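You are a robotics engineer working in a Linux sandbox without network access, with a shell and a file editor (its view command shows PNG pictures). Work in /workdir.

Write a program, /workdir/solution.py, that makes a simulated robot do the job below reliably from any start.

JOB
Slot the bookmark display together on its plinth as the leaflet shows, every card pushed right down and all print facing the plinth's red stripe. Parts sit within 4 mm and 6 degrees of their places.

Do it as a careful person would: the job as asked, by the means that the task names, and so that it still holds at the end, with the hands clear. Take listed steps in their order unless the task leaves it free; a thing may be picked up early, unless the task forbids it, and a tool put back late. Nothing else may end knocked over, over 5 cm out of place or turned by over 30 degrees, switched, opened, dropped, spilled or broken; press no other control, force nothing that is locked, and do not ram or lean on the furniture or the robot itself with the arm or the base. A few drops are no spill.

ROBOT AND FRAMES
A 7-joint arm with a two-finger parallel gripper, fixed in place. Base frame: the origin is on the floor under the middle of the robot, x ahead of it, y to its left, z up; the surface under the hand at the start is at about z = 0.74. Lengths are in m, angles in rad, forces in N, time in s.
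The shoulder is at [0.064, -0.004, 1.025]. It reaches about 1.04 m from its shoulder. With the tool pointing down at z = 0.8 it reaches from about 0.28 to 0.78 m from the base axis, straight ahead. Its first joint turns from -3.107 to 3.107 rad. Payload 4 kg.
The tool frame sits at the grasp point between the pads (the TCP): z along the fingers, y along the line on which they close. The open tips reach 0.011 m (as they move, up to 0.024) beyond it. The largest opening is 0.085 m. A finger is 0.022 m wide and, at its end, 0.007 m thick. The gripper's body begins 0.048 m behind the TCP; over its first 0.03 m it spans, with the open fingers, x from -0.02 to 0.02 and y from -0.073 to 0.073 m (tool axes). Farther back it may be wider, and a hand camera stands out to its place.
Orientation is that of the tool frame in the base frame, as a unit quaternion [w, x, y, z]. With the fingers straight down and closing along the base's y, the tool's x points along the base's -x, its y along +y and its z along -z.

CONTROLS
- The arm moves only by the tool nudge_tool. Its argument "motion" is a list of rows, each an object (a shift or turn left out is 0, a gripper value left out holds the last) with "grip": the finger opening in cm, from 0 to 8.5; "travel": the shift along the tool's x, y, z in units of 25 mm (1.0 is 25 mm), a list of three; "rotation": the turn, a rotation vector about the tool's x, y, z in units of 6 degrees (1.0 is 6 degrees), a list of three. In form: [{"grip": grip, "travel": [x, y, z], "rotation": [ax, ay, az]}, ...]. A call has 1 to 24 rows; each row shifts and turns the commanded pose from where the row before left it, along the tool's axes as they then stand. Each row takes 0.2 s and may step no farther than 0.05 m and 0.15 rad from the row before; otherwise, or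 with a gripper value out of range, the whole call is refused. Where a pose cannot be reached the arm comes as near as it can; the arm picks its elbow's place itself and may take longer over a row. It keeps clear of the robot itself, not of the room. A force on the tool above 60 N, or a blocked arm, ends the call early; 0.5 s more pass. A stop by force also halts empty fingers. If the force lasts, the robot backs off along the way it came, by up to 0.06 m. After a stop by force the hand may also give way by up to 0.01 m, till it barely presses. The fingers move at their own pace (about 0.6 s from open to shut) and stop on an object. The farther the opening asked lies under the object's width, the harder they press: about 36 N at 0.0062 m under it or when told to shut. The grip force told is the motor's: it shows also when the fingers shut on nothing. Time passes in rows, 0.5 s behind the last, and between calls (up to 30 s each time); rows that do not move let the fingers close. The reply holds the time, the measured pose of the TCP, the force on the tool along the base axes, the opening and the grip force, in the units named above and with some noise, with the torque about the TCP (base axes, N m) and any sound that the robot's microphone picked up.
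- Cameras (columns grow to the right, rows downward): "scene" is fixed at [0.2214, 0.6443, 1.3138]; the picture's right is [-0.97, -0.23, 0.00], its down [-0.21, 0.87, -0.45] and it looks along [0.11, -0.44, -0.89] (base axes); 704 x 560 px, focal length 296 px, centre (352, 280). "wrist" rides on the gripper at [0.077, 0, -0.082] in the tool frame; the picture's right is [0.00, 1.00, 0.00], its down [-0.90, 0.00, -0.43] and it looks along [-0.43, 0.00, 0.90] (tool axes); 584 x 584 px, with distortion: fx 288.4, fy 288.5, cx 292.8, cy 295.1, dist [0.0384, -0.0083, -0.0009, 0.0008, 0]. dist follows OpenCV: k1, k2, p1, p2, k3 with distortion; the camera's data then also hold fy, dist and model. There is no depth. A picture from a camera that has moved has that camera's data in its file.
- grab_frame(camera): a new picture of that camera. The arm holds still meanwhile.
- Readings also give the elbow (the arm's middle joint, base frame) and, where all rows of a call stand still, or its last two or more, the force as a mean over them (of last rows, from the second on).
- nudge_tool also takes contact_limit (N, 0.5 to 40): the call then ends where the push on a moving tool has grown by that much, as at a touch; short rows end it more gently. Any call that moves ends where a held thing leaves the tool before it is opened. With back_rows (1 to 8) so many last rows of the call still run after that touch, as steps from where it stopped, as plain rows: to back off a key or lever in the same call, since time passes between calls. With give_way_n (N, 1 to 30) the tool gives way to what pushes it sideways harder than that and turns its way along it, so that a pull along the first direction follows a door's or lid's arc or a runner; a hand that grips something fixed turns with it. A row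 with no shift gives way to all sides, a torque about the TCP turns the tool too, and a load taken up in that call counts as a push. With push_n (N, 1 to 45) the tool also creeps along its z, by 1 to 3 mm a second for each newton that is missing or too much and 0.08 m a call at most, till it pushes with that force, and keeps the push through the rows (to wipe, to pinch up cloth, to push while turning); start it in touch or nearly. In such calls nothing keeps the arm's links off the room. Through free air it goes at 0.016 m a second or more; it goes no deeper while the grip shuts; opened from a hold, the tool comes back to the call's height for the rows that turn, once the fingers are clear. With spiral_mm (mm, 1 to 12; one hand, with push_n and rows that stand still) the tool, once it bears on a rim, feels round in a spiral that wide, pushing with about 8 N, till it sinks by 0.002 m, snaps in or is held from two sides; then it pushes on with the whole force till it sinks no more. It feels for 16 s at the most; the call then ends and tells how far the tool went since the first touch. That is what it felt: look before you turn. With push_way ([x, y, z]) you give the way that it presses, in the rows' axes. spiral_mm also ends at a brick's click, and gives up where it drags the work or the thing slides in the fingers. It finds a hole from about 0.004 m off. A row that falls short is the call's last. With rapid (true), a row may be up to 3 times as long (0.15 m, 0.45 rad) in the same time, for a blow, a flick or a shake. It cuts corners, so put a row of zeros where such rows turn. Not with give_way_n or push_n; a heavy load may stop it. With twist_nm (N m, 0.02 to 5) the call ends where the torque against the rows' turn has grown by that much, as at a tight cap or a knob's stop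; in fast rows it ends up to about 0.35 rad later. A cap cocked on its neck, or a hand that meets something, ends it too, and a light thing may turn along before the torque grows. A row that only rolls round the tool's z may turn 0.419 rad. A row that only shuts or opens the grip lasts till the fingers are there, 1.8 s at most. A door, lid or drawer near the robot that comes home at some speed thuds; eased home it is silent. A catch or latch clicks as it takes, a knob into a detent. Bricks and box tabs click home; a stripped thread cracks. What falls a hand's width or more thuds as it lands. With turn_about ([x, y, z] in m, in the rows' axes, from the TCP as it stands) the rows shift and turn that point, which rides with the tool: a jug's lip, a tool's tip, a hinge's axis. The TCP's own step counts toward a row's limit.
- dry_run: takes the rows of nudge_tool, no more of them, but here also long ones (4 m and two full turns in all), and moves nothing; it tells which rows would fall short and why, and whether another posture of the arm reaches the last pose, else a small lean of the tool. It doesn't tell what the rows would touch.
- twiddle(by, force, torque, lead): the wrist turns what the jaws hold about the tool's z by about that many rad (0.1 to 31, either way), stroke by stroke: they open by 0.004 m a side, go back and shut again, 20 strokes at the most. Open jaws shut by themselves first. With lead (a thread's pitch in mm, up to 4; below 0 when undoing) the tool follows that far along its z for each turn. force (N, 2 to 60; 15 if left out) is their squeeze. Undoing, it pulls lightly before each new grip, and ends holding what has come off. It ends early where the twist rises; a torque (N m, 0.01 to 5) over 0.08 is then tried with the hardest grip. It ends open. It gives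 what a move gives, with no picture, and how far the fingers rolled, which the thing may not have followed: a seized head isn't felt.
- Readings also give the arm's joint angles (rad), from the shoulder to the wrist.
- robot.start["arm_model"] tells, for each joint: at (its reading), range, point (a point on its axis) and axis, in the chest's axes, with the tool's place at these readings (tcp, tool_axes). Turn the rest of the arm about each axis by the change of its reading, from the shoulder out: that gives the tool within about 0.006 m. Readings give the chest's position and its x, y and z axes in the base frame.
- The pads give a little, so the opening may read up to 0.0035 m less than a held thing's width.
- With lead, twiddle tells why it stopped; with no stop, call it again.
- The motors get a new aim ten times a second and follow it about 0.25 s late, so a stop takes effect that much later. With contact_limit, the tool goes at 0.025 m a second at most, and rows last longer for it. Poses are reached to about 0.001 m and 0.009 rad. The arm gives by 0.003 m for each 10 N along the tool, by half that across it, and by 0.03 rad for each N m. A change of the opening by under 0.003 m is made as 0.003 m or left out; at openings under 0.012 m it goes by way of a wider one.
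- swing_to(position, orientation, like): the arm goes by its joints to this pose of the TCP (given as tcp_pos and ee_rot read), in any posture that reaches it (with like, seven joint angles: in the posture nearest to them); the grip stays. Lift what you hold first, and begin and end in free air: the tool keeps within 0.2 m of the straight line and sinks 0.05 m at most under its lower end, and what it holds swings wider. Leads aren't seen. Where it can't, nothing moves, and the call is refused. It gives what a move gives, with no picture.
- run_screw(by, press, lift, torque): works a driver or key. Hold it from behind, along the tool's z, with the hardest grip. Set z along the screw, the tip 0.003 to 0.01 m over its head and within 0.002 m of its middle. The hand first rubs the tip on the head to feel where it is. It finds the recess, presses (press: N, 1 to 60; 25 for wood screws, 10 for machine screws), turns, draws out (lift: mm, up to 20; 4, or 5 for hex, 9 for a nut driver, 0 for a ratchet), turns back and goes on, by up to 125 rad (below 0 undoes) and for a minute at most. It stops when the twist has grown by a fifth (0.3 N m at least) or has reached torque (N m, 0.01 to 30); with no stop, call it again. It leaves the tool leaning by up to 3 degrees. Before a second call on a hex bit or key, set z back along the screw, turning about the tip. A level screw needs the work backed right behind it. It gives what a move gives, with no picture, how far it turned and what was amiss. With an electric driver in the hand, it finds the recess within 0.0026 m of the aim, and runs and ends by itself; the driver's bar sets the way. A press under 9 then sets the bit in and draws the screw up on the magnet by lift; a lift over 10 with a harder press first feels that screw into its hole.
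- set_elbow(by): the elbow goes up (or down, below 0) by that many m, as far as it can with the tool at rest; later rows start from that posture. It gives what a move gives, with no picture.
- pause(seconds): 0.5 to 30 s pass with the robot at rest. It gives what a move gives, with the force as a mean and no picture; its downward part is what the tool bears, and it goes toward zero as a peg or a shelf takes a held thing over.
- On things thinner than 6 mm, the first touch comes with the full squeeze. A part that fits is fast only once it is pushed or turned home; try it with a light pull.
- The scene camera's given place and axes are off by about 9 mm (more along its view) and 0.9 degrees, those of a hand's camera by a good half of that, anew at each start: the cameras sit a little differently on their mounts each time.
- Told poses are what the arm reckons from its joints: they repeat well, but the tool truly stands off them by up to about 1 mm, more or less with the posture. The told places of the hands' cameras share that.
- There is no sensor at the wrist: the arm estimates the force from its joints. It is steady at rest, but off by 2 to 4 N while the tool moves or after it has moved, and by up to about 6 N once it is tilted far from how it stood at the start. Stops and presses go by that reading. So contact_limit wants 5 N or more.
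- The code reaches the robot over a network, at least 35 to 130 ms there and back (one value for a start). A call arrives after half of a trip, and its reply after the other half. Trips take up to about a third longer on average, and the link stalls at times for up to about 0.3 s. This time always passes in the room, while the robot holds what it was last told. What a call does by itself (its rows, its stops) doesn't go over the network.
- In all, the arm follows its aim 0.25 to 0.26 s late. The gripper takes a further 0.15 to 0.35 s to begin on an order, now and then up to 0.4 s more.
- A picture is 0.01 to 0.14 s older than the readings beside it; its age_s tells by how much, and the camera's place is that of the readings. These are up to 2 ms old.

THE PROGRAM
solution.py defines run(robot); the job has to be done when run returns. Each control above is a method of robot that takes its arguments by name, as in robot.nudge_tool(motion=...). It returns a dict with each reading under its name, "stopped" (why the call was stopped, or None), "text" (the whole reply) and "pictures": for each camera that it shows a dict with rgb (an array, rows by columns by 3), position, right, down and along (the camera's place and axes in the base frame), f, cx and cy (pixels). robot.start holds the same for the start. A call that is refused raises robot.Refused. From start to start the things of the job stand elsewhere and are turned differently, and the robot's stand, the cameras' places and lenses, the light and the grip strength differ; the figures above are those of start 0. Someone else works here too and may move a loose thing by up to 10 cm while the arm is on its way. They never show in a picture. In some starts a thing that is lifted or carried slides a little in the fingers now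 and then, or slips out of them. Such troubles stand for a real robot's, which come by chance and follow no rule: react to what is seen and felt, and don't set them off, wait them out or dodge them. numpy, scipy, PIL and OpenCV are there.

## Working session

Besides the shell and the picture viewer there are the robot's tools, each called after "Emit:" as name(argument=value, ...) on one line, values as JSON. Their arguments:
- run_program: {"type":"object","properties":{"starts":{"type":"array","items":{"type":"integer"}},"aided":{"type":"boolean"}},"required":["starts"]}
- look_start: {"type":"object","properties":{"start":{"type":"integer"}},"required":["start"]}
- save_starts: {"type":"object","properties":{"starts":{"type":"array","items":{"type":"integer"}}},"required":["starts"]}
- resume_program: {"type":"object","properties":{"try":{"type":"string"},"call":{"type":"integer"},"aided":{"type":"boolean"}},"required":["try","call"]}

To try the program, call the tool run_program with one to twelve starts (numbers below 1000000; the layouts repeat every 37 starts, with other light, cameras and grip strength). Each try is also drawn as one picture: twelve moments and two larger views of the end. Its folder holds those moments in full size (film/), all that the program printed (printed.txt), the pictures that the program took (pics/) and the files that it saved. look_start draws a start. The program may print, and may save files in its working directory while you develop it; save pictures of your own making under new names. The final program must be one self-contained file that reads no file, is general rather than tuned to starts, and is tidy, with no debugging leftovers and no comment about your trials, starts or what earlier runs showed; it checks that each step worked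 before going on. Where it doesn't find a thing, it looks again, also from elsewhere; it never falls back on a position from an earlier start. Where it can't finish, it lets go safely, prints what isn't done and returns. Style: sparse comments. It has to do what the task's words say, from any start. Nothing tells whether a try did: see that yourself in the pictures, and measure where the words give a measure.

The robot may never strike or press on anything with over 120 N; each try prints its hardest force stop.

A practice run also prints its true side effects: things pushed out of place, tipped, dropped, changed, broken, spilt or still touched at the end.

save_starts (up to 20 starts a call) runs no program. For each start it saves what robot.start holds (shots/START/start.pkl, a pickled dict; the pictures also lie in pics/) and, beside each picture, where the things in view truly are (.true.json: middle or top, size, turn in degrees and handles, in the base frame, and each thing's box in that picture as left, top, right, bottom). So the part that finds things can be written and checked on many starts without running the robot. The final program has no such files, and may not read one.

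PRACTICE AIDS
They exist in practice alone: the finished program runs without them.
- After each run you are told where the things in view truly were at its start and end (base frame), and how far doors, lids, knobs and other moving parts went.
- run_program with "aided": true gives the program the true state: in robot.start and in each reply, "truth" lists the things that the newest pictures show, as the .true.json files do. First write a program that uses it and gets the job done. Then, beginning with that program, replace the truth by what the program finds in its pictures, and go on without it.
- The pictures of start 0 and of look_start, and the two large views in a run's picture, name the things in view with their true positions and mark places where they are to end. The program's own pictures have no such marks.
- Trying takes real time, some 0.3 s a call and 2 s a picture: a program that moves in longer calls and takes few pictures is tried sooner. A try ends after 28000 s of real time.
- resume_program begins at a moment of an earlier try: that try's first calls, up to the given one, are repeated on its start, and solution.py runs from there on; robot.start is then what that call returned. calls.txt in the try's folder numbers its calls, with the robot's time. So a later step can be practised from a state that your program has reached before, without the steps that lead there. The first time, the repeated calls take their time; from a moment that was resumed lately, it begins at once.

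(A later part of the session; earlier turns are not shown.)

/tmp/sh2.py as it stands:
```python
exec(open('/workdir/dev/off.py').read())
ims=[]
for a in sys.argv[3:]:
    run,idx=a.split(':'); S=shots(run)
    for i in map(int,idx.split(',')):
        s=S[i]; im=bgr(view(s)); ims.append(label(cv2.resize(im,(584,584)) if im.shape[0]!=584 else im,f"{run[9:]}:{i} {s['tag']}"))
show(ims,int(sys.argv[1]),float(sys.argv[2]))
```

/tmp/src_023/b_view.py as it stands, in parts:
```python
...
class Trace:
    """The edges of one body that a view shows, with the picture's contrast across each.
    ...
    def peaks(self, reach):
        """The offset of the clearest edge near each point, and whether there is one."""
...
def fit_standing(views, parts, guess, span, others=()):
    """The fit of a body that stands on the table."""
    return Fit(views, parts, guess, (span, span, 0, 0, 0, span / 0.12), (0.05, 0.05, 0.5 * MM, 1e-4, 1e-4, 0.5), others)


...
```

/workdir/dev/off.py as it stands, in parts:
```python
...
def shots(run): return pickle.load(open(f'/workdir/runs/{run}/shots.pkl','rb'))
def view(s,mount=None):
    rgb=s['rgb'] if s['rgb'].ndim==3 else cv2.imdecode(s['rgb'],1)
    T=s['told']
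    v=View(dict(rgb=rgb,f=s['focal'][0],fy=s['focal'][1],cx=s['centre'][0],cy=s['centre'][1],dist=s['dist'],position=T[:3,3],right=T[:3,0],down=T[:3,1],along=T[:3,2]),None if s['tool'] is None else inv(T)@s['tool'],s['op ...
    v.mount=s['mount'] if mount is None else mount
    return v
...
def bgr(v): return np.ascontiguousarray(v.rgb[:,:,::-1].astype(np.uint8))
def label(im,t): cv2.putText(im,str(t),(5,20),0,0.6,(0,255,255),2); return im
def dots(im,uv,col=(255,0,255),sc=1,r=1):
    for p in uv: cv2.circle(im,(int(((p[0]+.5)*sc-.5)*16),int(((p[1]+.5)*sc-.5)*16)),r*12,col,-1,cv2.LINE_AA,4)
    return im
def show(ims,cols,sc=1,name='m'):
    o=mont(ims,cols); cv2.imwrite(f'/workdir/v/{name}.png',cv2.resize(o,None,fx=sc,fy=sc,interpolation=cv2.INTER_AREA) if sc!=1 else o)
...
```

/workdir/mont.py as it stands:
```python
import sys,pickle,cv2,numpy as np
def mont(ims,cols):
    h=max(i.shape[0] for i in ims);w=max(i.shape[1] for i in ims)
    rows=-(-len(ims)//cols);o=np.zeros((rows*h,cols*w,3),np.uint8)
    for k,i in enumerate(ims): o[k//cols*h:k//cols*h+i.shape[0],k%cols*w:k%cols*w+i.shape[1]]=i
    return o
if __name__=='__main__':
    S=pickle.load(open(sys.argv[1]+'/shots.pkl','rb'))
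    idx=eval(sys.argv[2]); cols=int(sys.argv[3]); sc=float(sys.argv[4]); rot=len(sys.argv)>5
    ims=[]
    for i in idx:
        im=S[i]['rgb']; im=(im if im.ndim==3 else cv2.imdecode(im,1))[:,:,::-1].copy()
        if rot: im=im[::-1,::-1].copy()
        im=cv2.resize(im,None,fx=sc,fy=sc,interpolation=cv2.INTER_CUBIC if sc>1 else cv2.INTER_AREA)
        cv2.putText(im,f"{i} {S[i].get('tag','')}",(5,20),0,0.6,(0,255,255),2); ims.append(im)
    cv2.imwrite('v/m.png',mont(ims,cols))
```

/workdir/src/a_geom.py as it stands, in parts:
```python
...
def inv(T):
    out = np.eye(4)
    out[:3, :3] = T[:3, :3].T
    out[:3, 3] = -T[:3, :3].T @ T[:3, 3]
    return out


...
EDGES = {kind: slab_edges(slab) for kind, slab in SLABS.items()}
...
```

Emit:
run_program(starts=[34,27,1,2,3,4,5,6,7,8,9,10], aided=true)

```text
start 34: the program ran to its end; ended at 437 s after 206 calls; force stops 0; side effects: none; picture: runs/024_start34/film.png
truly, at the start (base frame, m): display plinth middle [0.279, 0.36, 0.746], turned 144.0 degrees; yellow tier card middle [0.45, 0.262, 0.781], turned -49.0 degrees; orange tier card middle [0.486, 0.294, 0.793], turned -49.0 degrees; red tier card middle [0.522, 0.325, 0.804], turned -49.0 degrees; header card middle [0.558, 0.357, 0.818], turned -49.0 degrees; side card middle [0.158, 0.524, 0.809], turned -50.0 degrees; side card middle [0.088, 0.608, 0.809], turned -50.0 degrees; divider card middle [0.115, 0.56, 0.813], turned -50.0 degrees; grooved card holder middle [0.123, 0.566, 0.753], turned 40.0 degrees
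truly, at the end (base frame, m): display plinth middle [0.281, 0.363, 0.746], turned 144.0 degrees; yellow tier card middle [0.309, 0.401, 0.787], turned 144.0 degrees; orange tier card middle [0.286, 0.37, 0.799], turned 144.0 degrees; red tier card middle [0.264, 0.339, 0.81], turned 144.0 degrees; header card middle [0.252, 0.323, 0.88], turned 144.0 degrees; side card middle [0.231, 0.399, 0.804], turned 144.0 degrees; side card middle [0.331, 0.326, 0.804], turned 144.0 degrees; divider card middle [0.287, 0.371, 0.819], turned 144.0 degrees; grooved card holder middle [0.503, 0.309, 0.753], turned -49.0 degrees; bookmark display leaflet middle [0.4, 0.66, 0.873], turned -28.0 degrees; grooved card holder middle [0.124, 0.564, 0.753], turned 40.0 degrees
  feel divider
  feel header
t 436.8 calls 206

start 27: the program ran to its end; ended at 321 s after 204 calls; force stops 0; side effects: none; picture: runs/024_start27/film.png
truly, at the start (base frame, m): display plinth middle [0.488, 0.399, 0.746], turned -34.0 degrees; yellow tier card middle [0.597, 0.24, 0.781], turned -61.0 degrees; orange tier card middle [0.639, 0.264, 0.793], turned -61.0 degrees; red tier card middle [0.681, 0.287, 0.804], turned -61.0 degrees; header card middle [0.723, 0.31, 0.818], turned -61.0 degrees; side card middle [0.333, 0.564, 0.809], turned -18.0 degrees; side card middle [0.228, 0.597, 0.809], turned -18.0 degrees; divider card middle [0.277, 0.571, 0.813], turned -18.0 degrees; grooved card holder middle [0.28, 0.58, 0.753], turned 72.0 degrees
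truly, at the end (base frame, m): display plinth middle [0.487, 0.4, 0.746], turned -34.0 degrees; yellow tier card middle [0.46, 0.36, 0.787], turned -34.0 degrees; orange tier card middle [0.482, 0.392, 0.799], turned -34.0 degrees; red tier card middle [0.503, 0.424, 0.81], turned -34.0 degrees; header card middle [0.515, 0.44, 0.88], turned -34.0 degrees; side card middle [0.539, 0.365, 0.804], turned -34.0 degrees; side card middle [0.436, 0.434, 0.804], turned -34.0 degrees; divider card middle [0.482, 0.391, 0.819], turned -34.0 degrees; grooved card holder middle [0.666, 0.28, 0.753], turned -61.0 degrees; grooved card holder middle [0.28, 0.58, 0.753], turned 72.0 degrees; bookmark display leaflet middle [0.698, 0.61, 0.873], turned -51.0 degrees
  no grab orange tier call 102
  no grab red tier call 132
t 321.1 calls 204

start 1: the program ran to its end; ended at 304 s after 192 calls; force stops 0; side effects: none; picture: runs/024_start1/film.png
truly, at the start (base frame, m): display plinth middle [0.34, 0.463, 0.746], turned -25.0 degrees; yellow tier card middle [0.431, 0.254, 0.781], turned -50.0 degrees; orange tier card middle [0.467, 0.285, 0.793], turned -50.0 degrees; red tier card middle [0.504, 0.316, 0.804], turned -50.0 degrees; header card middle [0.54, 0.347, 0.818], turned -50.0 degrees; side card middle [0.173, 0.546, 0.809], turned -48.0 degrees; side card middle [0.099, 0.627, 0.809], turned -48.0 degrees; divider card middle [0.128, 0.58, 0.813], turned -48.0 degrees; grooved card holder middle [0.486, 0.301, 0.753], turned -50.0 degrees; bookmark display leaflet middle [0.532, 0.61, 0.873], turned -54.0 degrees; grooved card holder middle [0.136, 0.587, 0.753], turned 42.0 degrees
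truly, at the end (base frame, m): display plinth middle [0.34, 0.463, 0.746], turned -25.0 degrees; yellow tier card middle [0.319, 0.419, 0.787], turned -25.0 degrees; orange tier card middle [0.336, 0.455, 0.799], turned -25.0 degrees; red tier card middle [0.352, 0.489, 0.81], turned -25.0 degrees; header card middle [0.36, 0.508, 0.88], turned -25.0 degrees; side card middle [0.396, 0.437, 0.804], turned -25.0 degrees; side card middle [0.283, 0.49, 0.804], turned -25.0 degrees; divider card middle [0.335, 0.454, 0.819], turned -25.0 degrees; bookmark display leaflet middle [0.532, 0.61, 0.873], turned -54.0 degrees; grooved card holder middle [0.136, 0.586, 0.753], turned 42.0 degrees; grooved card holder middle [0.485, 0.3, 0.753], turned -50.0 degrees
t 304.0 calls 192

start 2: the program ran to its end; ended at 386 s after 212 calls; force stops 0; side effects: none; picture: runs/024_start2/film.png
truly, at the start (base frame, m): display plinth middle [0.381, 0.47, 0.746], turned 102.0 degrees; yellow tier card middle [0.461, 0.172, 0.781], turned -47.0 degrees; orange tier card middle [0.496, 0.205, 0.793], turned -47.0 degrees; red tier card middle [0.531, 0.238, 0.804], turned -47.0 degrees; header card middle [0.566, 0.27, 0.818], turned -47.0 degrees; side card middle [0.222, 0.537, 0.809], turned -35.0 degrees; side card middle [0.133, 0.6, 0.809], turned -35.0 degrees; divider card middle [0.172, 0.56, 0.813], turned -35.0 degrees; grooved card holder middle [0.178, 0.568, 0.753], turned 55.0 degrees
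truly, at the end (base frame, m): display plinth middle [0.38, 0.47, 0.746], turned 101.0 degrees; yellow tier card middle [0.427, 0.48, 0.787], turned 101.0 degrees; orange tier card middle [0.388, 0.472, 0.799], turned 101.0 degrees; red tier card middle [0.351, 0.464, 0.81], turned 101.0 degrees; header card middle [0.567, 0.271, 0.818], turned -47.0 degrees; side card middle [0.368, 0.531, 0.804], turned 101.0 degrees; side card middle [0.392, 0.409, 0.804], turned 101.0 degrees; divider card middle [0.39, 0.472, 0.819], turned 102.0 degrees; grooved card holder middle [0.516, 0.223, 0.753], turned -47.0 degrees
  no lift header call 188
Not done: lost header
t 385.4 calls 212

start 3: the program ran to its end; ended at 364 s after 211 calls; force stops 0; side effects: none; picture: runs/024_start3/film.png
truly, at the start (base frame, m): display plinth middle [0.35, 0.445, 0.746], turned 50.0 degrees; yellow tier card middle [0.442, 0.215, 0.781], turned -53.0 degrees; orange tier card middle [0.481, 0.244, 0.793], turned -53.0 degrees; red tier card middle [0.519, 0.273, 0.804], turned -53.0 degrees; header card middle [0.557, 0.302, 0.818], turned -53.0 degrees; side card middle [0.234, 0.575, 0.809], turned -31.0 degrees; side card middle [0.139, 0.631, 0.809], turned -31.0 degrees; divider card middle [0.181, 0.594, 0.813], turned -31.0 degrees; grooved card holder middle [0.186, 0.603, 0.753], turned 59.0 degrees; grooved card holder middle [0.5, 0.258, 0.753], turned -53.0 degrees
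truly, at the end (base frame, m): display plinth middle [0.355, 0.447, 0.746], turned 48.0 degrees; yellow tier card middle [0.391, 0.414, 0.787], turned 47.0 degrees; orange tier card middle [0.362, 0.44, 0.799], turned 47.0 degrees; red tier card middle [0.334, 0.466, 0.81], turned 47.0 degrees; header card middle [0.319, 0.48, 0.88], turned 47.0 degrees; side card middle [0.397, 0.492, 0.804], turned 47.0 degrees; side card middle [0.313, 0.401, 0.804], turned 47.0 degrees; divider card middle [0.363, 0.439, 0.819], turned 47.0 degrees; grooved card holder middle [0.499, 0.259, 0.753], turned -55.0 degrees; bookmark display leaflet middle [0.605, 0.617, 0.873], turned -37.0 degrees; grooved card holder middle [0.187, 0.602, 0.753], turned 58.0 degrees
  feel side card 1
  feel orange tier
  no press orange tier call 120
  feel red tier
  no grab header call 187
t 363.8 calls 211

start 4: the program ran to its end; ended at 159 s after 83 calls; force stops 0; side effects: none; picture: runs/024_start4/film.png
truly, at the start (base frame, m): display plinth middle [0.406, 0.48, 0.746], turned -149.0 degrees; yellow tier card middle [0.524, 0.257, 0.781], turned -20.0 degrees; orange tier card middle [0.54, 0.302, 0.793], turned -20.0 degrees; red tier card middle [0.557, 0.347, 0.804], turned -20.0 degrees; header card middle [0.574, 0.392, 0.818], turned -20.0 degrees; side card middle [0.231, 0.559, 0.809], turned -57.0 degrees; side card middle [0.171, 0.651, 0.809], turned -57.0 degrees; divider card middle [0.193, 0.6, 0.813], turned -57.0 degrees; grooved card holder middle [0.201, 0.605, 0.753], turned 33.0 degrees
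truly, at the end (base frame, m): display plinth middle [0.406, 0.48, 0.746], turned -148.0 degrees; yellow tier card middle [0.524, 0.257, 0.781], turned -20.0 degrees; orange tier card middle [0.54, 0.302, 0.793], turned -20.0 degrees; red tier card middle [0.557, 0.347, 0.804], turned -20.0 degrees; header card middle [0.574, 0.392, 0.818], turned -20.0 degrees; side card middle [0.353, 0.448, 0.804], turned -148.0 degrees; side card middle [0.541, 0.551, 0.756], turned -155.0 degrees; divider card middle [0.193, 0.599, 0.813], turned -57.0 degrees; grooved card holder middle [0.549, 0.324, 0.753], turned -20.0 degrees
DROP side card 2 ['carry', 'place'] t 112.4 [0.4798, 0.5158, 0.9975] call 59
Not done: lost side card 2
t 159.0 calls 83

start 5: the program ran to its end; ended at 361 s after 195 calls; force stops 0; side effects: none; picture: runs/024_start5/film.png
truly, at the start (base frame, m): display plinth middle [0.461, 0.4, 0.746], turned -154.0 degrees; yellow tier card middle [0.613, 0.186, 0.781], turned -15.0 degrees; orange tier card middle [0.625, 0.232, 0.793], turned -15.0 degrees; red tier card middle [0.637, 0.279, 0.804], turned -15.0 degrees; header card middle [0.65, 0.325, 0.818], turned -15.0 degrees; side card middle [0.319, 0.482, 0.809], turned -68.0 degrees; side card middle [0.278, 0.584, 0.809], turned -68.0 degrees; divider card middle [0.289, 0.529, 0.813], turned -68.0 degrees; grooved card holder middle [0.631, 0.256, 0.753], turned -15.0 degrees; grooved card holder middle [0.298, 0.533, 0.753], turned 22.0 degrees; bookmark display leaflet middle [0.678, 0.592, 0.873], turned -55.0 degrees
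truly, at the end (base frame, m): display plinth middle [0.461, 0.4, 0.746], turned -154.0 degrees; yellow tier card middle [0.441, 0.443, 0.787], turned -154.0 degrees; orange tier card middle [0.458, 0.408, 0.799], turned -154.0 degrees; red tier card middle [0.474, 0.373, 0.81], turned -154.0 degrees; header card middle [0.483, 0.356, 0.88], turned -154.0 degrees; side card middle [0.406, 0.373, 0.804], turned -154.0 degrees; side card middle [0.517, 0.427, 0.804], turned -154.0 degrees; divider card middle [0.457, 0.409, 0.819], turned -154.0 degrees; grooved card holder middle [0.298, 0.533, 0.753], turned 22.0 degrees; bookmark display leaflet middle [0.678, 0.592, 0.873], turned -55.0 degrees; grooved card holder middle [0.631, 0.256, 0.753], turned -15.0 degrees
t 360.5 calls 195

start 6: the program ran to its end; ended at 130 s after 61 calls; force stops 0; side effects: none; picture: runs/024_start6/film.png
truly, at the start (base frame, m): display plinth middle [0.386, 0.363, 0.746], turned -178.0 degrees; yellow tier card middle [0.492, 0.091, 0.781], turned -38.0 degrees; orange tier card middle [0.522, 0.129, 0.793], turned -38.0 degrees; red tier card middle [0.551, 0.166, 0.804], turned -38.0 degrees; header card middle [0.581, 0.204, 0.818], turned -38.0 degrees; side card middle [0.256, 0.489, 0.809], turned -23.0 degrees; side card middle [0.155, 0.533, 0.809], turned -23.0 degrees; divider card middle [0.202, 0.502, 0.813], turned -23.0 degrees; grooved card holder middle [0.206, 0.511, 0.753], turned 67.0 degrees
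truly, at the end (base frame, m): display plinth middle [0.386, 0.363, 0.746], turned -178.0 degrees; yellow tier card middle [0.492, 0.091, 0.781], turned -38.0 degrees; orange tier card middle [0.522, 0.129, 0.793], turned -38.0 degrees; red tier card middle [0.551, 0.166, 0.804], turned -38.0 degrees; header card middle [0.581, 0.204, 0.818], turned -38.0 degrees; side card middle [0.344, 0.368, 0.815], turned 180.0 degrees; side card middle [0.155, 0.533, 0.809], turned -23.0 degrees; divider card middle [0.202, 0.502, 0.813], turned -24.0 degrees; grooved card holder middle [0.537, 0.148, 0.753], turned -38.0 degrees
DROP side card 1 ['watch', 'sight', 'carry'] t 78.6 [0.3444, 0.3539, 0.9975] call 37
Not done: lost side card 1
t 129.5 calls 61

start 7: the program ran to its end; ended at 311 s after 191 calls; force stops 0; side effects: none; picture: runs/024_start7/film.png
truly, at the start (base frame, m): display plinth middle [0.373, 0.488, 0.746], turned -13.0 degrees; yellow tier card middle [0.475, 0.285, 0.781], turned -70.0 degrees; orange tier card middle [0.52, 0.301, 0.793], turned -70.0 degrees; red tier card middle [0.566, 0.318, 0.804], turned -70.0 degrees; header card middle [0.611, 0.334, 0.818], turned -70.0 degrees; side card middle [0.222, 0.596, 0.809], turned -77.0 degrees; side card middle [0.198, 0.704, 0.809], turned -77.0 degrees; divider card middle [0.2, 0.648, 0.813], turned -77.0 degrees
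truly, at the end (base frame, m): display plinth middle [0.372, 0.488, 0.746], turned -14.0 degrees; yellow tier card middle [0.361, 0.442, 0.787], turned -14.0 degrees; orange tier card middle [0.37, 0.48, 0.799], turned -14.0 degrees; red tier card middle [0.379, 0.517, 0.81], turned -14.0 degrees; header card middle [0.384, 0.536, 0.88], turned -13.0 degrees; side card middle [0.433, 0.474, 0.804], turned -14.0 degrees; side card middle [0.312, 0.503, 0.804], turned -14.0 degrees; divider card middle [0.37, 0.479, 0.819], turned -14.0 degrees; grooved card holder middle [0.21, 0.65, 0.753], turned 12.0 degrees; bookmark display leaflet middle [0.632, 0.57, 0.873], turned -43.0 degrees; grooved card holder middle [0.545, 0.31, 0.753], turned -70.0 degrees
t 310.9 calls 191

start 8: the program ran to its end; ended at 122 s after 59 calls; force stops 0; side effects: none; picture: runs/024_start8/film.png
truly, at the start (base frame, m): display plinth middle [0.372, 0.45, 0.746], turned -134.0 degrees; yellow tier card middle [0.532, 0.213, 0.781], turned -29.0 degrees; orange tier card middle [0.555, 0.255, 0.793], turned -29.0 degrees; red tier card middle [0.578, 0.297, 0.804], turned -29.0 degrees; header card middle [0.601, 0.339, 0.818], turned -29.0 degrees; side card middle [0.265, 0.567, 0.809], turned -51.0 degrees; side card middle [0.195, 0.652, 0.809], turned -51.0 degrees; divider card middle [0.222, 0.603, 0.813], turned -51.0 degrees
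truly, at the end (base frame, m): display plinth middle [0.372, 0.45, 0.746], turned -134.0 degrees; yellow tier card middle [0.532, 0.213, 0.781], turned -29.0 degrees; orange tier card middle [0.555, 0.255, 0.793], turned -29.0 degrees; red tier card middle [0.578, 0.297, 0.804], turned -29.0 degrees; header card middle [0.601, 0.339, 0.818], turned -29.0 degrees; side card middle [0.329, 0.46, 0.815], turned -111.0 degrees; side card middle [0.195, 0.652, 0.809], turned -51.0 degrees; divider card middle [0.222, 0.603, 0.813], turned -51.0 degrees; grooved card holder middle [0.566, 0.276, 0.753], turned -29.0 degrees
DROP side card 1 ['carry', 'place'] t 73.6 [0.3432, 0.4342, 0.9991] call 35
Not done: lost side card 1
t 121.9 calls 59

start 9: the program ran to its end; ended at 349 s after 194 calls; force stops 0; side effects: none; picture: runs/024_start9/film.png
truly, at the start (base frame, m): display plinth middle [0.312, 0.345, 0.746], turned 61.0 degrees; yellow tier card middle [0.475, 0.216, 0.781], turned -42.0 degrees; orange tier card middle [0.507, 0.252, 0.793], turned -42.0 degrees; red tier card middle [0.538, 0.287, 0.804], turned -42.0 degrees; header card middle [0.57, 0.323, 0.818], turned -42.0 degrees; side card middle [0.25, 0.563, 0.809], turned -18.0 degrees; side card middle [0.146, 0.598, 0.809], turned -18.0 degrees; divider card middle [0.195, 0.571, 0.813], turned -18.0 degrees; grooved card holder middle [0.523, 0.269, 0.753], turned -42.0 degrees; bookmark display leaflet middle [0.562, 0.561, 0.873], turned -49.0 degrees
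truly, at the end (base frame, m): display plinth middle [0.311, 0.345, 0.746], turned 60.0 degrees; yellow tier card middle [0.352, 0.321, 0.787], turned 60.0 degrees; orange tier card middle [0.319, 0.34, 0.799], turned 60.0 degrees; red tier card middle [0.286, 0.359, 0.81], turned 60.0 degrees; header card middle [0.268, 0.37, 0.88], turned 60.0 degrees; side card middle [0.342, 0.399, 0.804], turned 60.0 degrees; side card middle [0.28, 0.292, 0.804], turned 60.0 degrees; divider card middle [0.32, 0.34, 0.819], turned 60.0 degrees; grooved card holder middle [0.524, 0.27, 0.753], turned -43.0 degrees; bookmark display leaflet middle [0.562, 0.561, 0.873], turned -49.0 degrees; grooved card holder middle [0.197, 0.581, 0.753], turned 71.0 degrees
  feel red tier
t 349.1 calls 194

start 10: the program ran to its end; ended at 319 s after 192 calls; force stops 0; side effects: none; picture: runs/024_start10/film.png
truly, at the start (base frame, m): display plinth middle [0.441, 0.499, 0.746], turned 16.0 degrees; yellow tier card middle [0.486, 0.252, 0.781], turned -47.0 degrees; orange tier card middle [0.521, 0.284, 0.793], turned -47.0 degrees; red tier card middle [0.557, 0.317, 0.804], turned -47.0 degrees; header card middle [0.592, 0.349, 0.818], turned -47.0 degrees; side card middle [0.264, 0.562, 0.809], turned -59.0 degrees; side card middle [0.208, 0.656, 0.809], turned -59.0 degrees; divider card middle [0.227, 0.604, 0.813], turned -59.0 degrees; grooved card holder middle [0.236, 0.609, 0.753], turned 31.0 degrees
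truly, at the end (base frame, m): display plinth middle [0.443, 0.5, 0.746], turned 16.0 degrees; yellow tier card middle [0.456, 0.455, 0.787], turned 16.0 degrees; orange tier card middle [0.445, 0.492, 0.799], turned 16.0 degrees; red tier card middle [0.434, 0.529, 0.81], turned 16.0 degrees; header card middle [0.429, 0.548, 0.88], turned 16.0 degrees; side card middle [0.502, 0.518, 0.804], turned 16.0 degrees; side card middle [0.383, 0.484, 0.804], turned 16.0 degrees; divider card middle [0.445, 0.492, 0.819], turned 16.0 degrees; grooved card holder middle [0.539, 0.3, 0.753], turned -48.0 degrees; grooved card holder middle [0.236, 0.608, 0.753], turned 31.0 degrees; bookmark display leaflet middle [0.562, 0.751, 0.873], turned -53.0 degrees
t 319.1 calls 192
```

```bash
cd /workdir && for r in 4 6 8; do echo == $r; grep -A30 "DROP side" runs/024_start$r/log.txt | grep "^\[" | head -8 | cut -c1-80; done; echo; grep -A45 "===== header" runs/024_start2/log.txt | cut -c1-200; grep -B8 -A3 "grab -> None" runs/024_start27/log.txt runs/024_start3/log.txt | cut -c16-220
```

```text
== 4
[21] close_look<locate<place t=118.5 call=63
[22] crossview<find_holders<fh t=123.7 call=66
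[23] overview<find_holders<fh t=129.8 call=68
[24] overview<find_holders<fh t=132.8 call=70
[25] crossview<find_holders<fh t=138.7 call=72
[26] close_look<locate<place t=149.2 call=75
[27] overview t=155.0 call=78
[28] overview t=157.0 call=80
== 6
[13] close_look<locate<place t=88.3 call=41
[14] crossview<find_holders<fh t=96.3 call=44
[15] overview<find_holders<fh t=102.7 call=46
[16] overview<find_holders<fh t=105.7 call=48
[17] crossview<find_holders<fh t=112.1 call=50
[18] close_look<locate<place t=120.7 call=53
[19] overview t=125.7 call=56
[20] overview t=127.6 call=58
== 8
[13] close_look<locate<place t=79.4 call=39
[14] crossview<find_holders<fh t=85.6 call=42
[15] overview<find_holders<fh t=91.8 call=44
[16] overview<find_holders<fh t=94.8 call=46
[17] crossview<find_holders<fh t=101.0 call=48
[18] close_look<locate<place t=111.2 call=51
[19] overview t=117.2 call=54
[20] overview t=119.1 call=56

===== header
    swing like [0.49, 0.46, -0.0, 1.49, 0.0, 1.19, -1.31] got [0.5, 0.46, 0.01, 1.48, -0.01, 1.2, -1.29]
[57] close_look<locate<place t=329.6 call=178
    fit header 1 0.60 255 [-0.3  3.4 -0.4 -0.  -0.   0.5] true[-0.1 -1.6 -0.1] yaw -0.8 tilt 0/2
  locate -> None
[58] grab<place t=331.2 call=180
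    fit header 1 0.57 70 [-0.4 -0.2 -0.  -0.   0.   0.2] true[ 0.3 -1.5 -0.5] yaw -1.0 tilt 0/2
[59] grab<place t=335.8 call=183
  grab -> ok
[60] watch<lift<place t=337.2 call=185
    hold 0.99  [-0.7  0.3 30.3  0.1] true[-0.3 -0.5 -0.6] yaw 0.4 tilt 0/0
    nudge_tool 1 6 tcp [0.5683, 0.273, 0.8913] F [-0.3, 0.4, 0.0] o 0.0038 STOP stopped in row 1: the force on the tool changed by as much as was asked; the commanded pos 
  lift -> False
    swing like [0.49, 0.47, -0.0, 1.47, 0.0, 1.2, -1.3] got [0.51, 0.47, 0.03, 1.47, -0.02, 1.2, -1.28]
[61] close_look<locate<place t=344.9 call=192
    fit header 1 0.49 254 [-1.8 -4.  -0.7  0.   0.  -2.9] true[2.4 1.8 0.2] yaw 2.1 tilt 0/1
    swing like [1.27, 0.55, -0.0, 1.23, 0.51, 1.49, -1.85] got [1.28, 0.55, 0.03, 1.23, 0.5, 1.49, -1.84]
[62] crossview<find_holders<fh t=349.2 call=195
    swing like [0.54, -0.49, -0.0, 2.36, 0.0, 0.66, 0.0] got [0.53, -0.49, 0.0, 2.36, -0.0, 0.66, 0.0]
[63] overview<find_holders<fh t=355.4 call=197
    swing like [1.25, -0.49, -0.07, 2.36, -0.13, 0.67, 0.16] got [1.23, -0.49, -0.08, 2.36, -0.15, 0.67, 0.18]
[64] overview<find_holders<fh t=358.1 call=199
    swing like [0.68, 0.55, -0.0, 1.23, -0.51, 1.49, 1.85] got [0.68, 0.56, 0.01, 1.23, -0.52, 1.5, 1.86]
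[65] crossview<find_holders<fh t=363.8 call=201
    fit header 5 0.54 579 [-2.  -0.8 -1.1  0.   0.  -1.3] true[1.3 1.6 0.6] yaw -0.7 tilt 0/1
    fit header 5 0.53 579 [-1.2 -1.8 -1.2 -0.  -0.  -1.4] true[-1.5 -1.6  0.7] yaw 179.4 tilt 0/1
    fit header 5 0.45 577 [ 2.2  6.8 -0.1 -0.   0.   6.9] true[ 0.2 -5.7 -0.4] yaw -176.9 tilt 0/1
    fit header 5 0.43 577 [13.1 -6.1 -0.3  0.   0.   6.6] true[-0.2  6.2 -0.2] yaw 3.4 tilt 0/1
    swing like [0.49, 0.47, -0.0, 1.47, 0.0, 1.2, -1.3] got [0.51, 0.47, 0.03, 1.47, -0.01, 1.2, -1.28]
[66] close_look<locate<place t=375.4 call=204
    fit header 1 0.46 254 [-1.8 -4.  -0.6  0.   0.  -2.9] true[2.4 1.8 0.1] yaw 2.1 tilt 0/1
    swing like [1.25, -0.49, -0.07, 2.36, -0.13, 0.67, 0.16] got [1.24, -0.49, -0.07, 2.36, -0.15, 0.67, 0.19]
[67] overview t=381.9 call=207
    swing like [0.97, -0.49, -0.0, 2.36, 0.0, 0.66, 0.0] got [0.99, -0.49, 0.01, 2.36, 0.02, 0.67, -0.02]
[68] overview t=383.4 call=209
    swing like [0.54, -0.49, -0.0, 2.36, 0.0, 0.66, 0.0] got [0.53, -0.49, 0.0, 2.36, -0.01, 0.67, 0.01]
[69] overview t=385.4 call=211
[70] scene t=385.4 call=212
7/log.txt-  place -> None
7/log.txt-===== orange tier
7/log.txt-    swing like [0.46, 0.61, -0.0, 1.24, 0.0, 1.3, -1.52] got [0.46, 0.61, 0.02, 1.24, -0.01, 1.29, -1.52]
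7/log.txt-[33] close_look<locate<place t=171.5 call=100
7/log.txt-    fit orange 1 0.89 297 [-0.8  1.8 -1.5  0.  -0.   1.1] true[0.8 0.7 2. ] yaw -0.2 tilt 0/0
7/log.txt-  locate -> None
7/log.txt-[34] grab<place t=173.4 call=102
7/log.txt-    fit orange 1 0.39 93 [ 0.3  0.3 -0.2  0.  -0.  -0.3] true[0.5 0.4 0.7] yaw 0.1 tilt 0/0
7/log.txt:  grab -> None
7/log.txt-    swing like [0.46, 0.61, -0.0, 1.23, 0.0, 1.3, -1.5] got [0.48, 0.61, 0.04, 1.23, -0.02, 1.3, -1.49]
7/log.txt-[35] close_look<locate<place t=178.0 call=106
7/log.txt-    fit orange 1 0.90 297 [-0.   0.  -1.5  0.  -0.  -0. ] true[0.9 0.7 2. ] yaw -0.2 tilt 0/0

7/log.txt-  place -> None
7/log.txt-===== red tier
7/log.txt-    swing like [0.46, 0.73, -0.0, 1.01, 0.0, 1.4, -1.53] got [0.46, 0.73, 0.0, 1.01, -0.01, 1.4, -1.52]
7/log.txt-[43] close_look<locate<place t=212.4 call=130
7/log.txt-    fit red 1 0.73 349 [-1.9  1.  -1.6  0.  -0.   0.7] true[0.9 1.  2.1] yaw 0.3 tilt 0/0
7/log.txt-  locate -> None
7/log.txt-[44] grab<place t=214.3 call=132
7/log.txt-    fit red 1 0.38 102 [ 0.8  0.2 -0.1 -0.  -0.  -0.2] true[0.  0.8 0.6] yaw 0.5 tilt 0/0
7/log.txt:  grab -> None
7/log.txt-    swing like [0.46, 0.73, -0.0, 1.0, 0.0, 1.41, -1.52] got [0.47, 0.73, 0.02, 1.01, -0.02, 1.4, -1.51]
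7/log.txt-[45] close_look<locate<place t=219.2 call=136
7/log.txt-    fit red 1 0.79 355 [ 0.2  0.2 -0.6  0.   0.   0.1] true[0.7 0.8 1.1] yaw 0.2 tilt 0/0

/log.txt-  place -> None
/log.txt-===== header
/log.txt-    swing like [0.58, 0.48, -0.0, 1.45, 0.0, 1.21, -1.5] got [0.57, 0.48, -0.0, 1.45, -0.0, 1.2, -1.5]
/log.txt-[63] close_look<locate<place t=331.0 call=185
/log.txt-    fit header 1 0.60 255 [ 0.1 -0.3  0.   0.   0.  -2.8] true[-0.2  0.9 -0.5] yaw 2.0 tilt 0/0
/log.txt-  locate -> None
/log.txt-[64] grab<place t=332.5 call=187
/log.txt-    fit header 1 0.33 64 [ 0.7 -0.9  0.   0.  -0.   0.6] true[-0.9  1.8 -0.5] yaw 1.3 tilt 0/0
/log.txt:  grab -> None
/log.txt-    swing like [0.59, 0.49, -0.0, 1.45, 0.0, 1.21, -1.56] got [0.6, 0.48, 0.02, 1.45, -0.01, 1.21, -1.55]
/log.txt-[65] close_look<locate<place t=336.1 call=191
/log.txt-    fit header 1 0.83 250 [ 0.8  0.8 -2.   0.   0.   1.3] true[-1.   0.1  1.5] yaw 0.7 tilt 0/0
```

```bash
cd /workdir && python3 /tmp/sh2.py 3 1 024_start4:22,25,28 024_start6:14,17,20 024_start8:14,17,20
```

```text
(no output)
```

View /workdir/v/m.png

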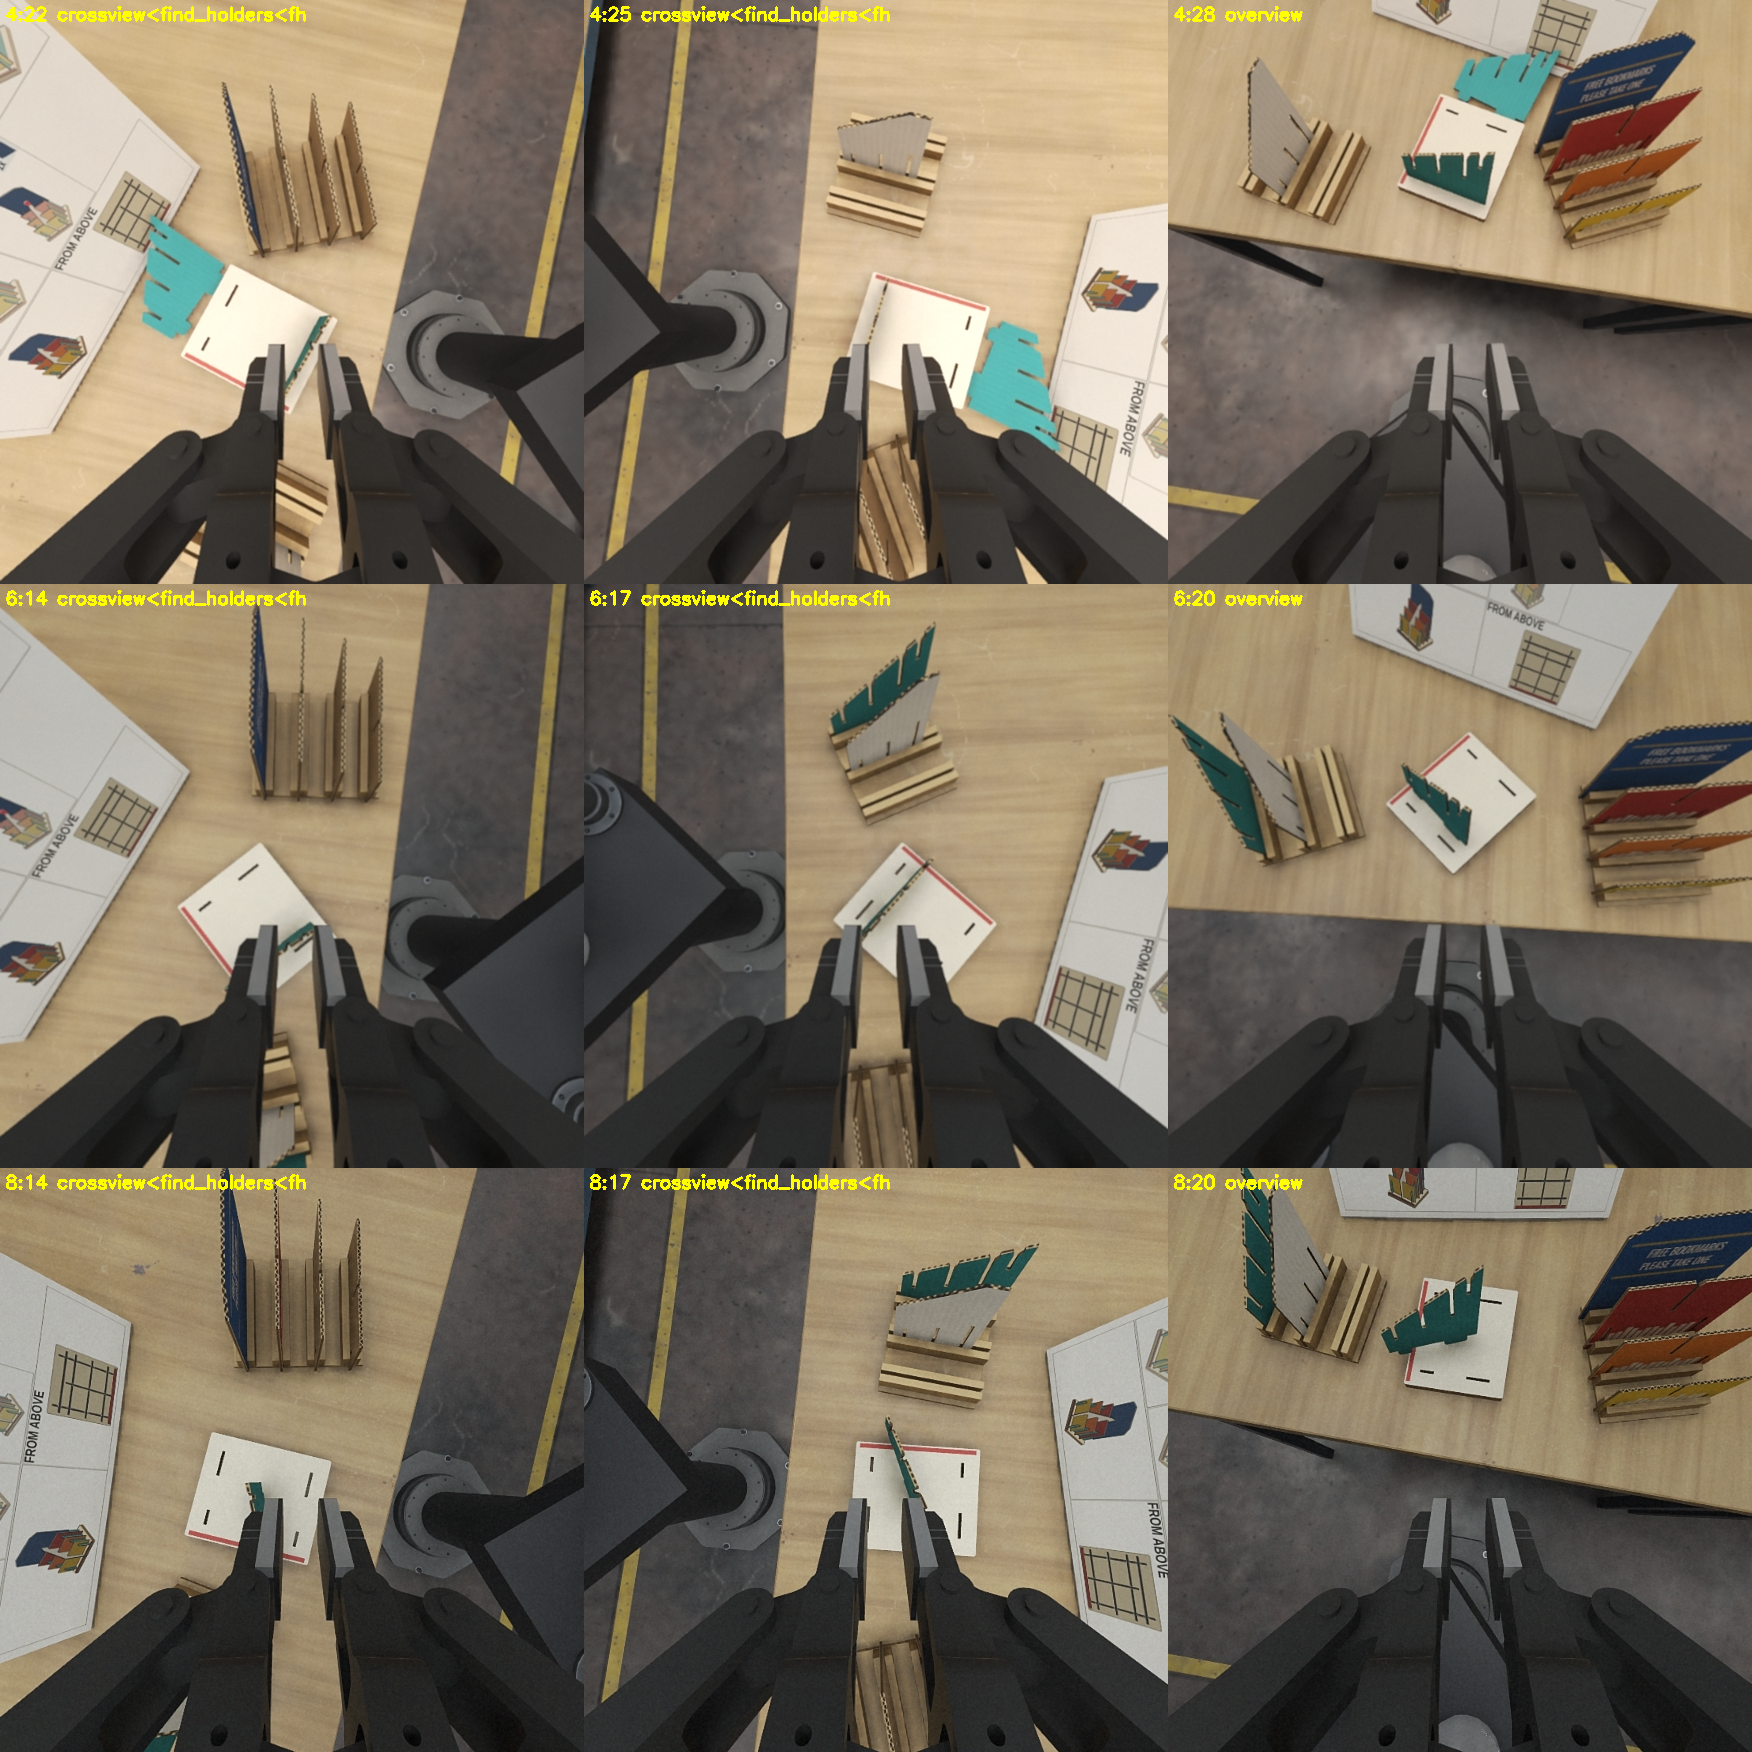

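```bash
cd /workdir && cat > /tmp/ov.py <<'E'
exec(open('/workdir/dev/off.py').read())
# overlay of the truth-aligned model: run:i
ims=[]
for a in sys.argv[3:]:
    run,idx=a.split(':'); S=shots(run)
    for i in map(int,idx.split(',')):
        s=S[i]; v=view(s); kind=s['card'].split()[0]
        T=[p for k,p,pl in s['cards'] if k==kind and not pl][0]
        others=[(k,p) for k,p,pl in s['cards'] if p is not T and p is not None]
        fit=fit_standing([v],[(kind,np.eye(4))],T,0.012,others)
        tr=Trace(v,EDGES[kind],lambda x:inv(v.camera)@fit.pose,np.zeros(6),others+[(kind,fit.pose)],1.5)
        off,found=tr.peaks(1.5); ok=found&(np.abs(off)<0.9)
        im=cv2.resize(bgr(v),None,fx=2,fy=2,interpolation=cv2.INTER_CUBIC)
        dots(im,tr.uv[ok],(0,255,0),2); dots(im,tr.uv[~ok],(255,0,255),2)
        c=(tr.uv.mean(0)*2).astype(int); x0,y0=np.clip(c-400,0,1168-800)
        ims.append(label(np.ascontiguousarray(im[y0:y0+800,x0:x0+800]),f'{run}:{i} {fit.share:.2f}'))
show(ims,int(sys.argv[1]),float(sys.argv[2]))
E
python3 /tmp/ov.py 2 1 024_start2:57,61 024_start3:63 024_start27:44
```

```text
(no output)
```

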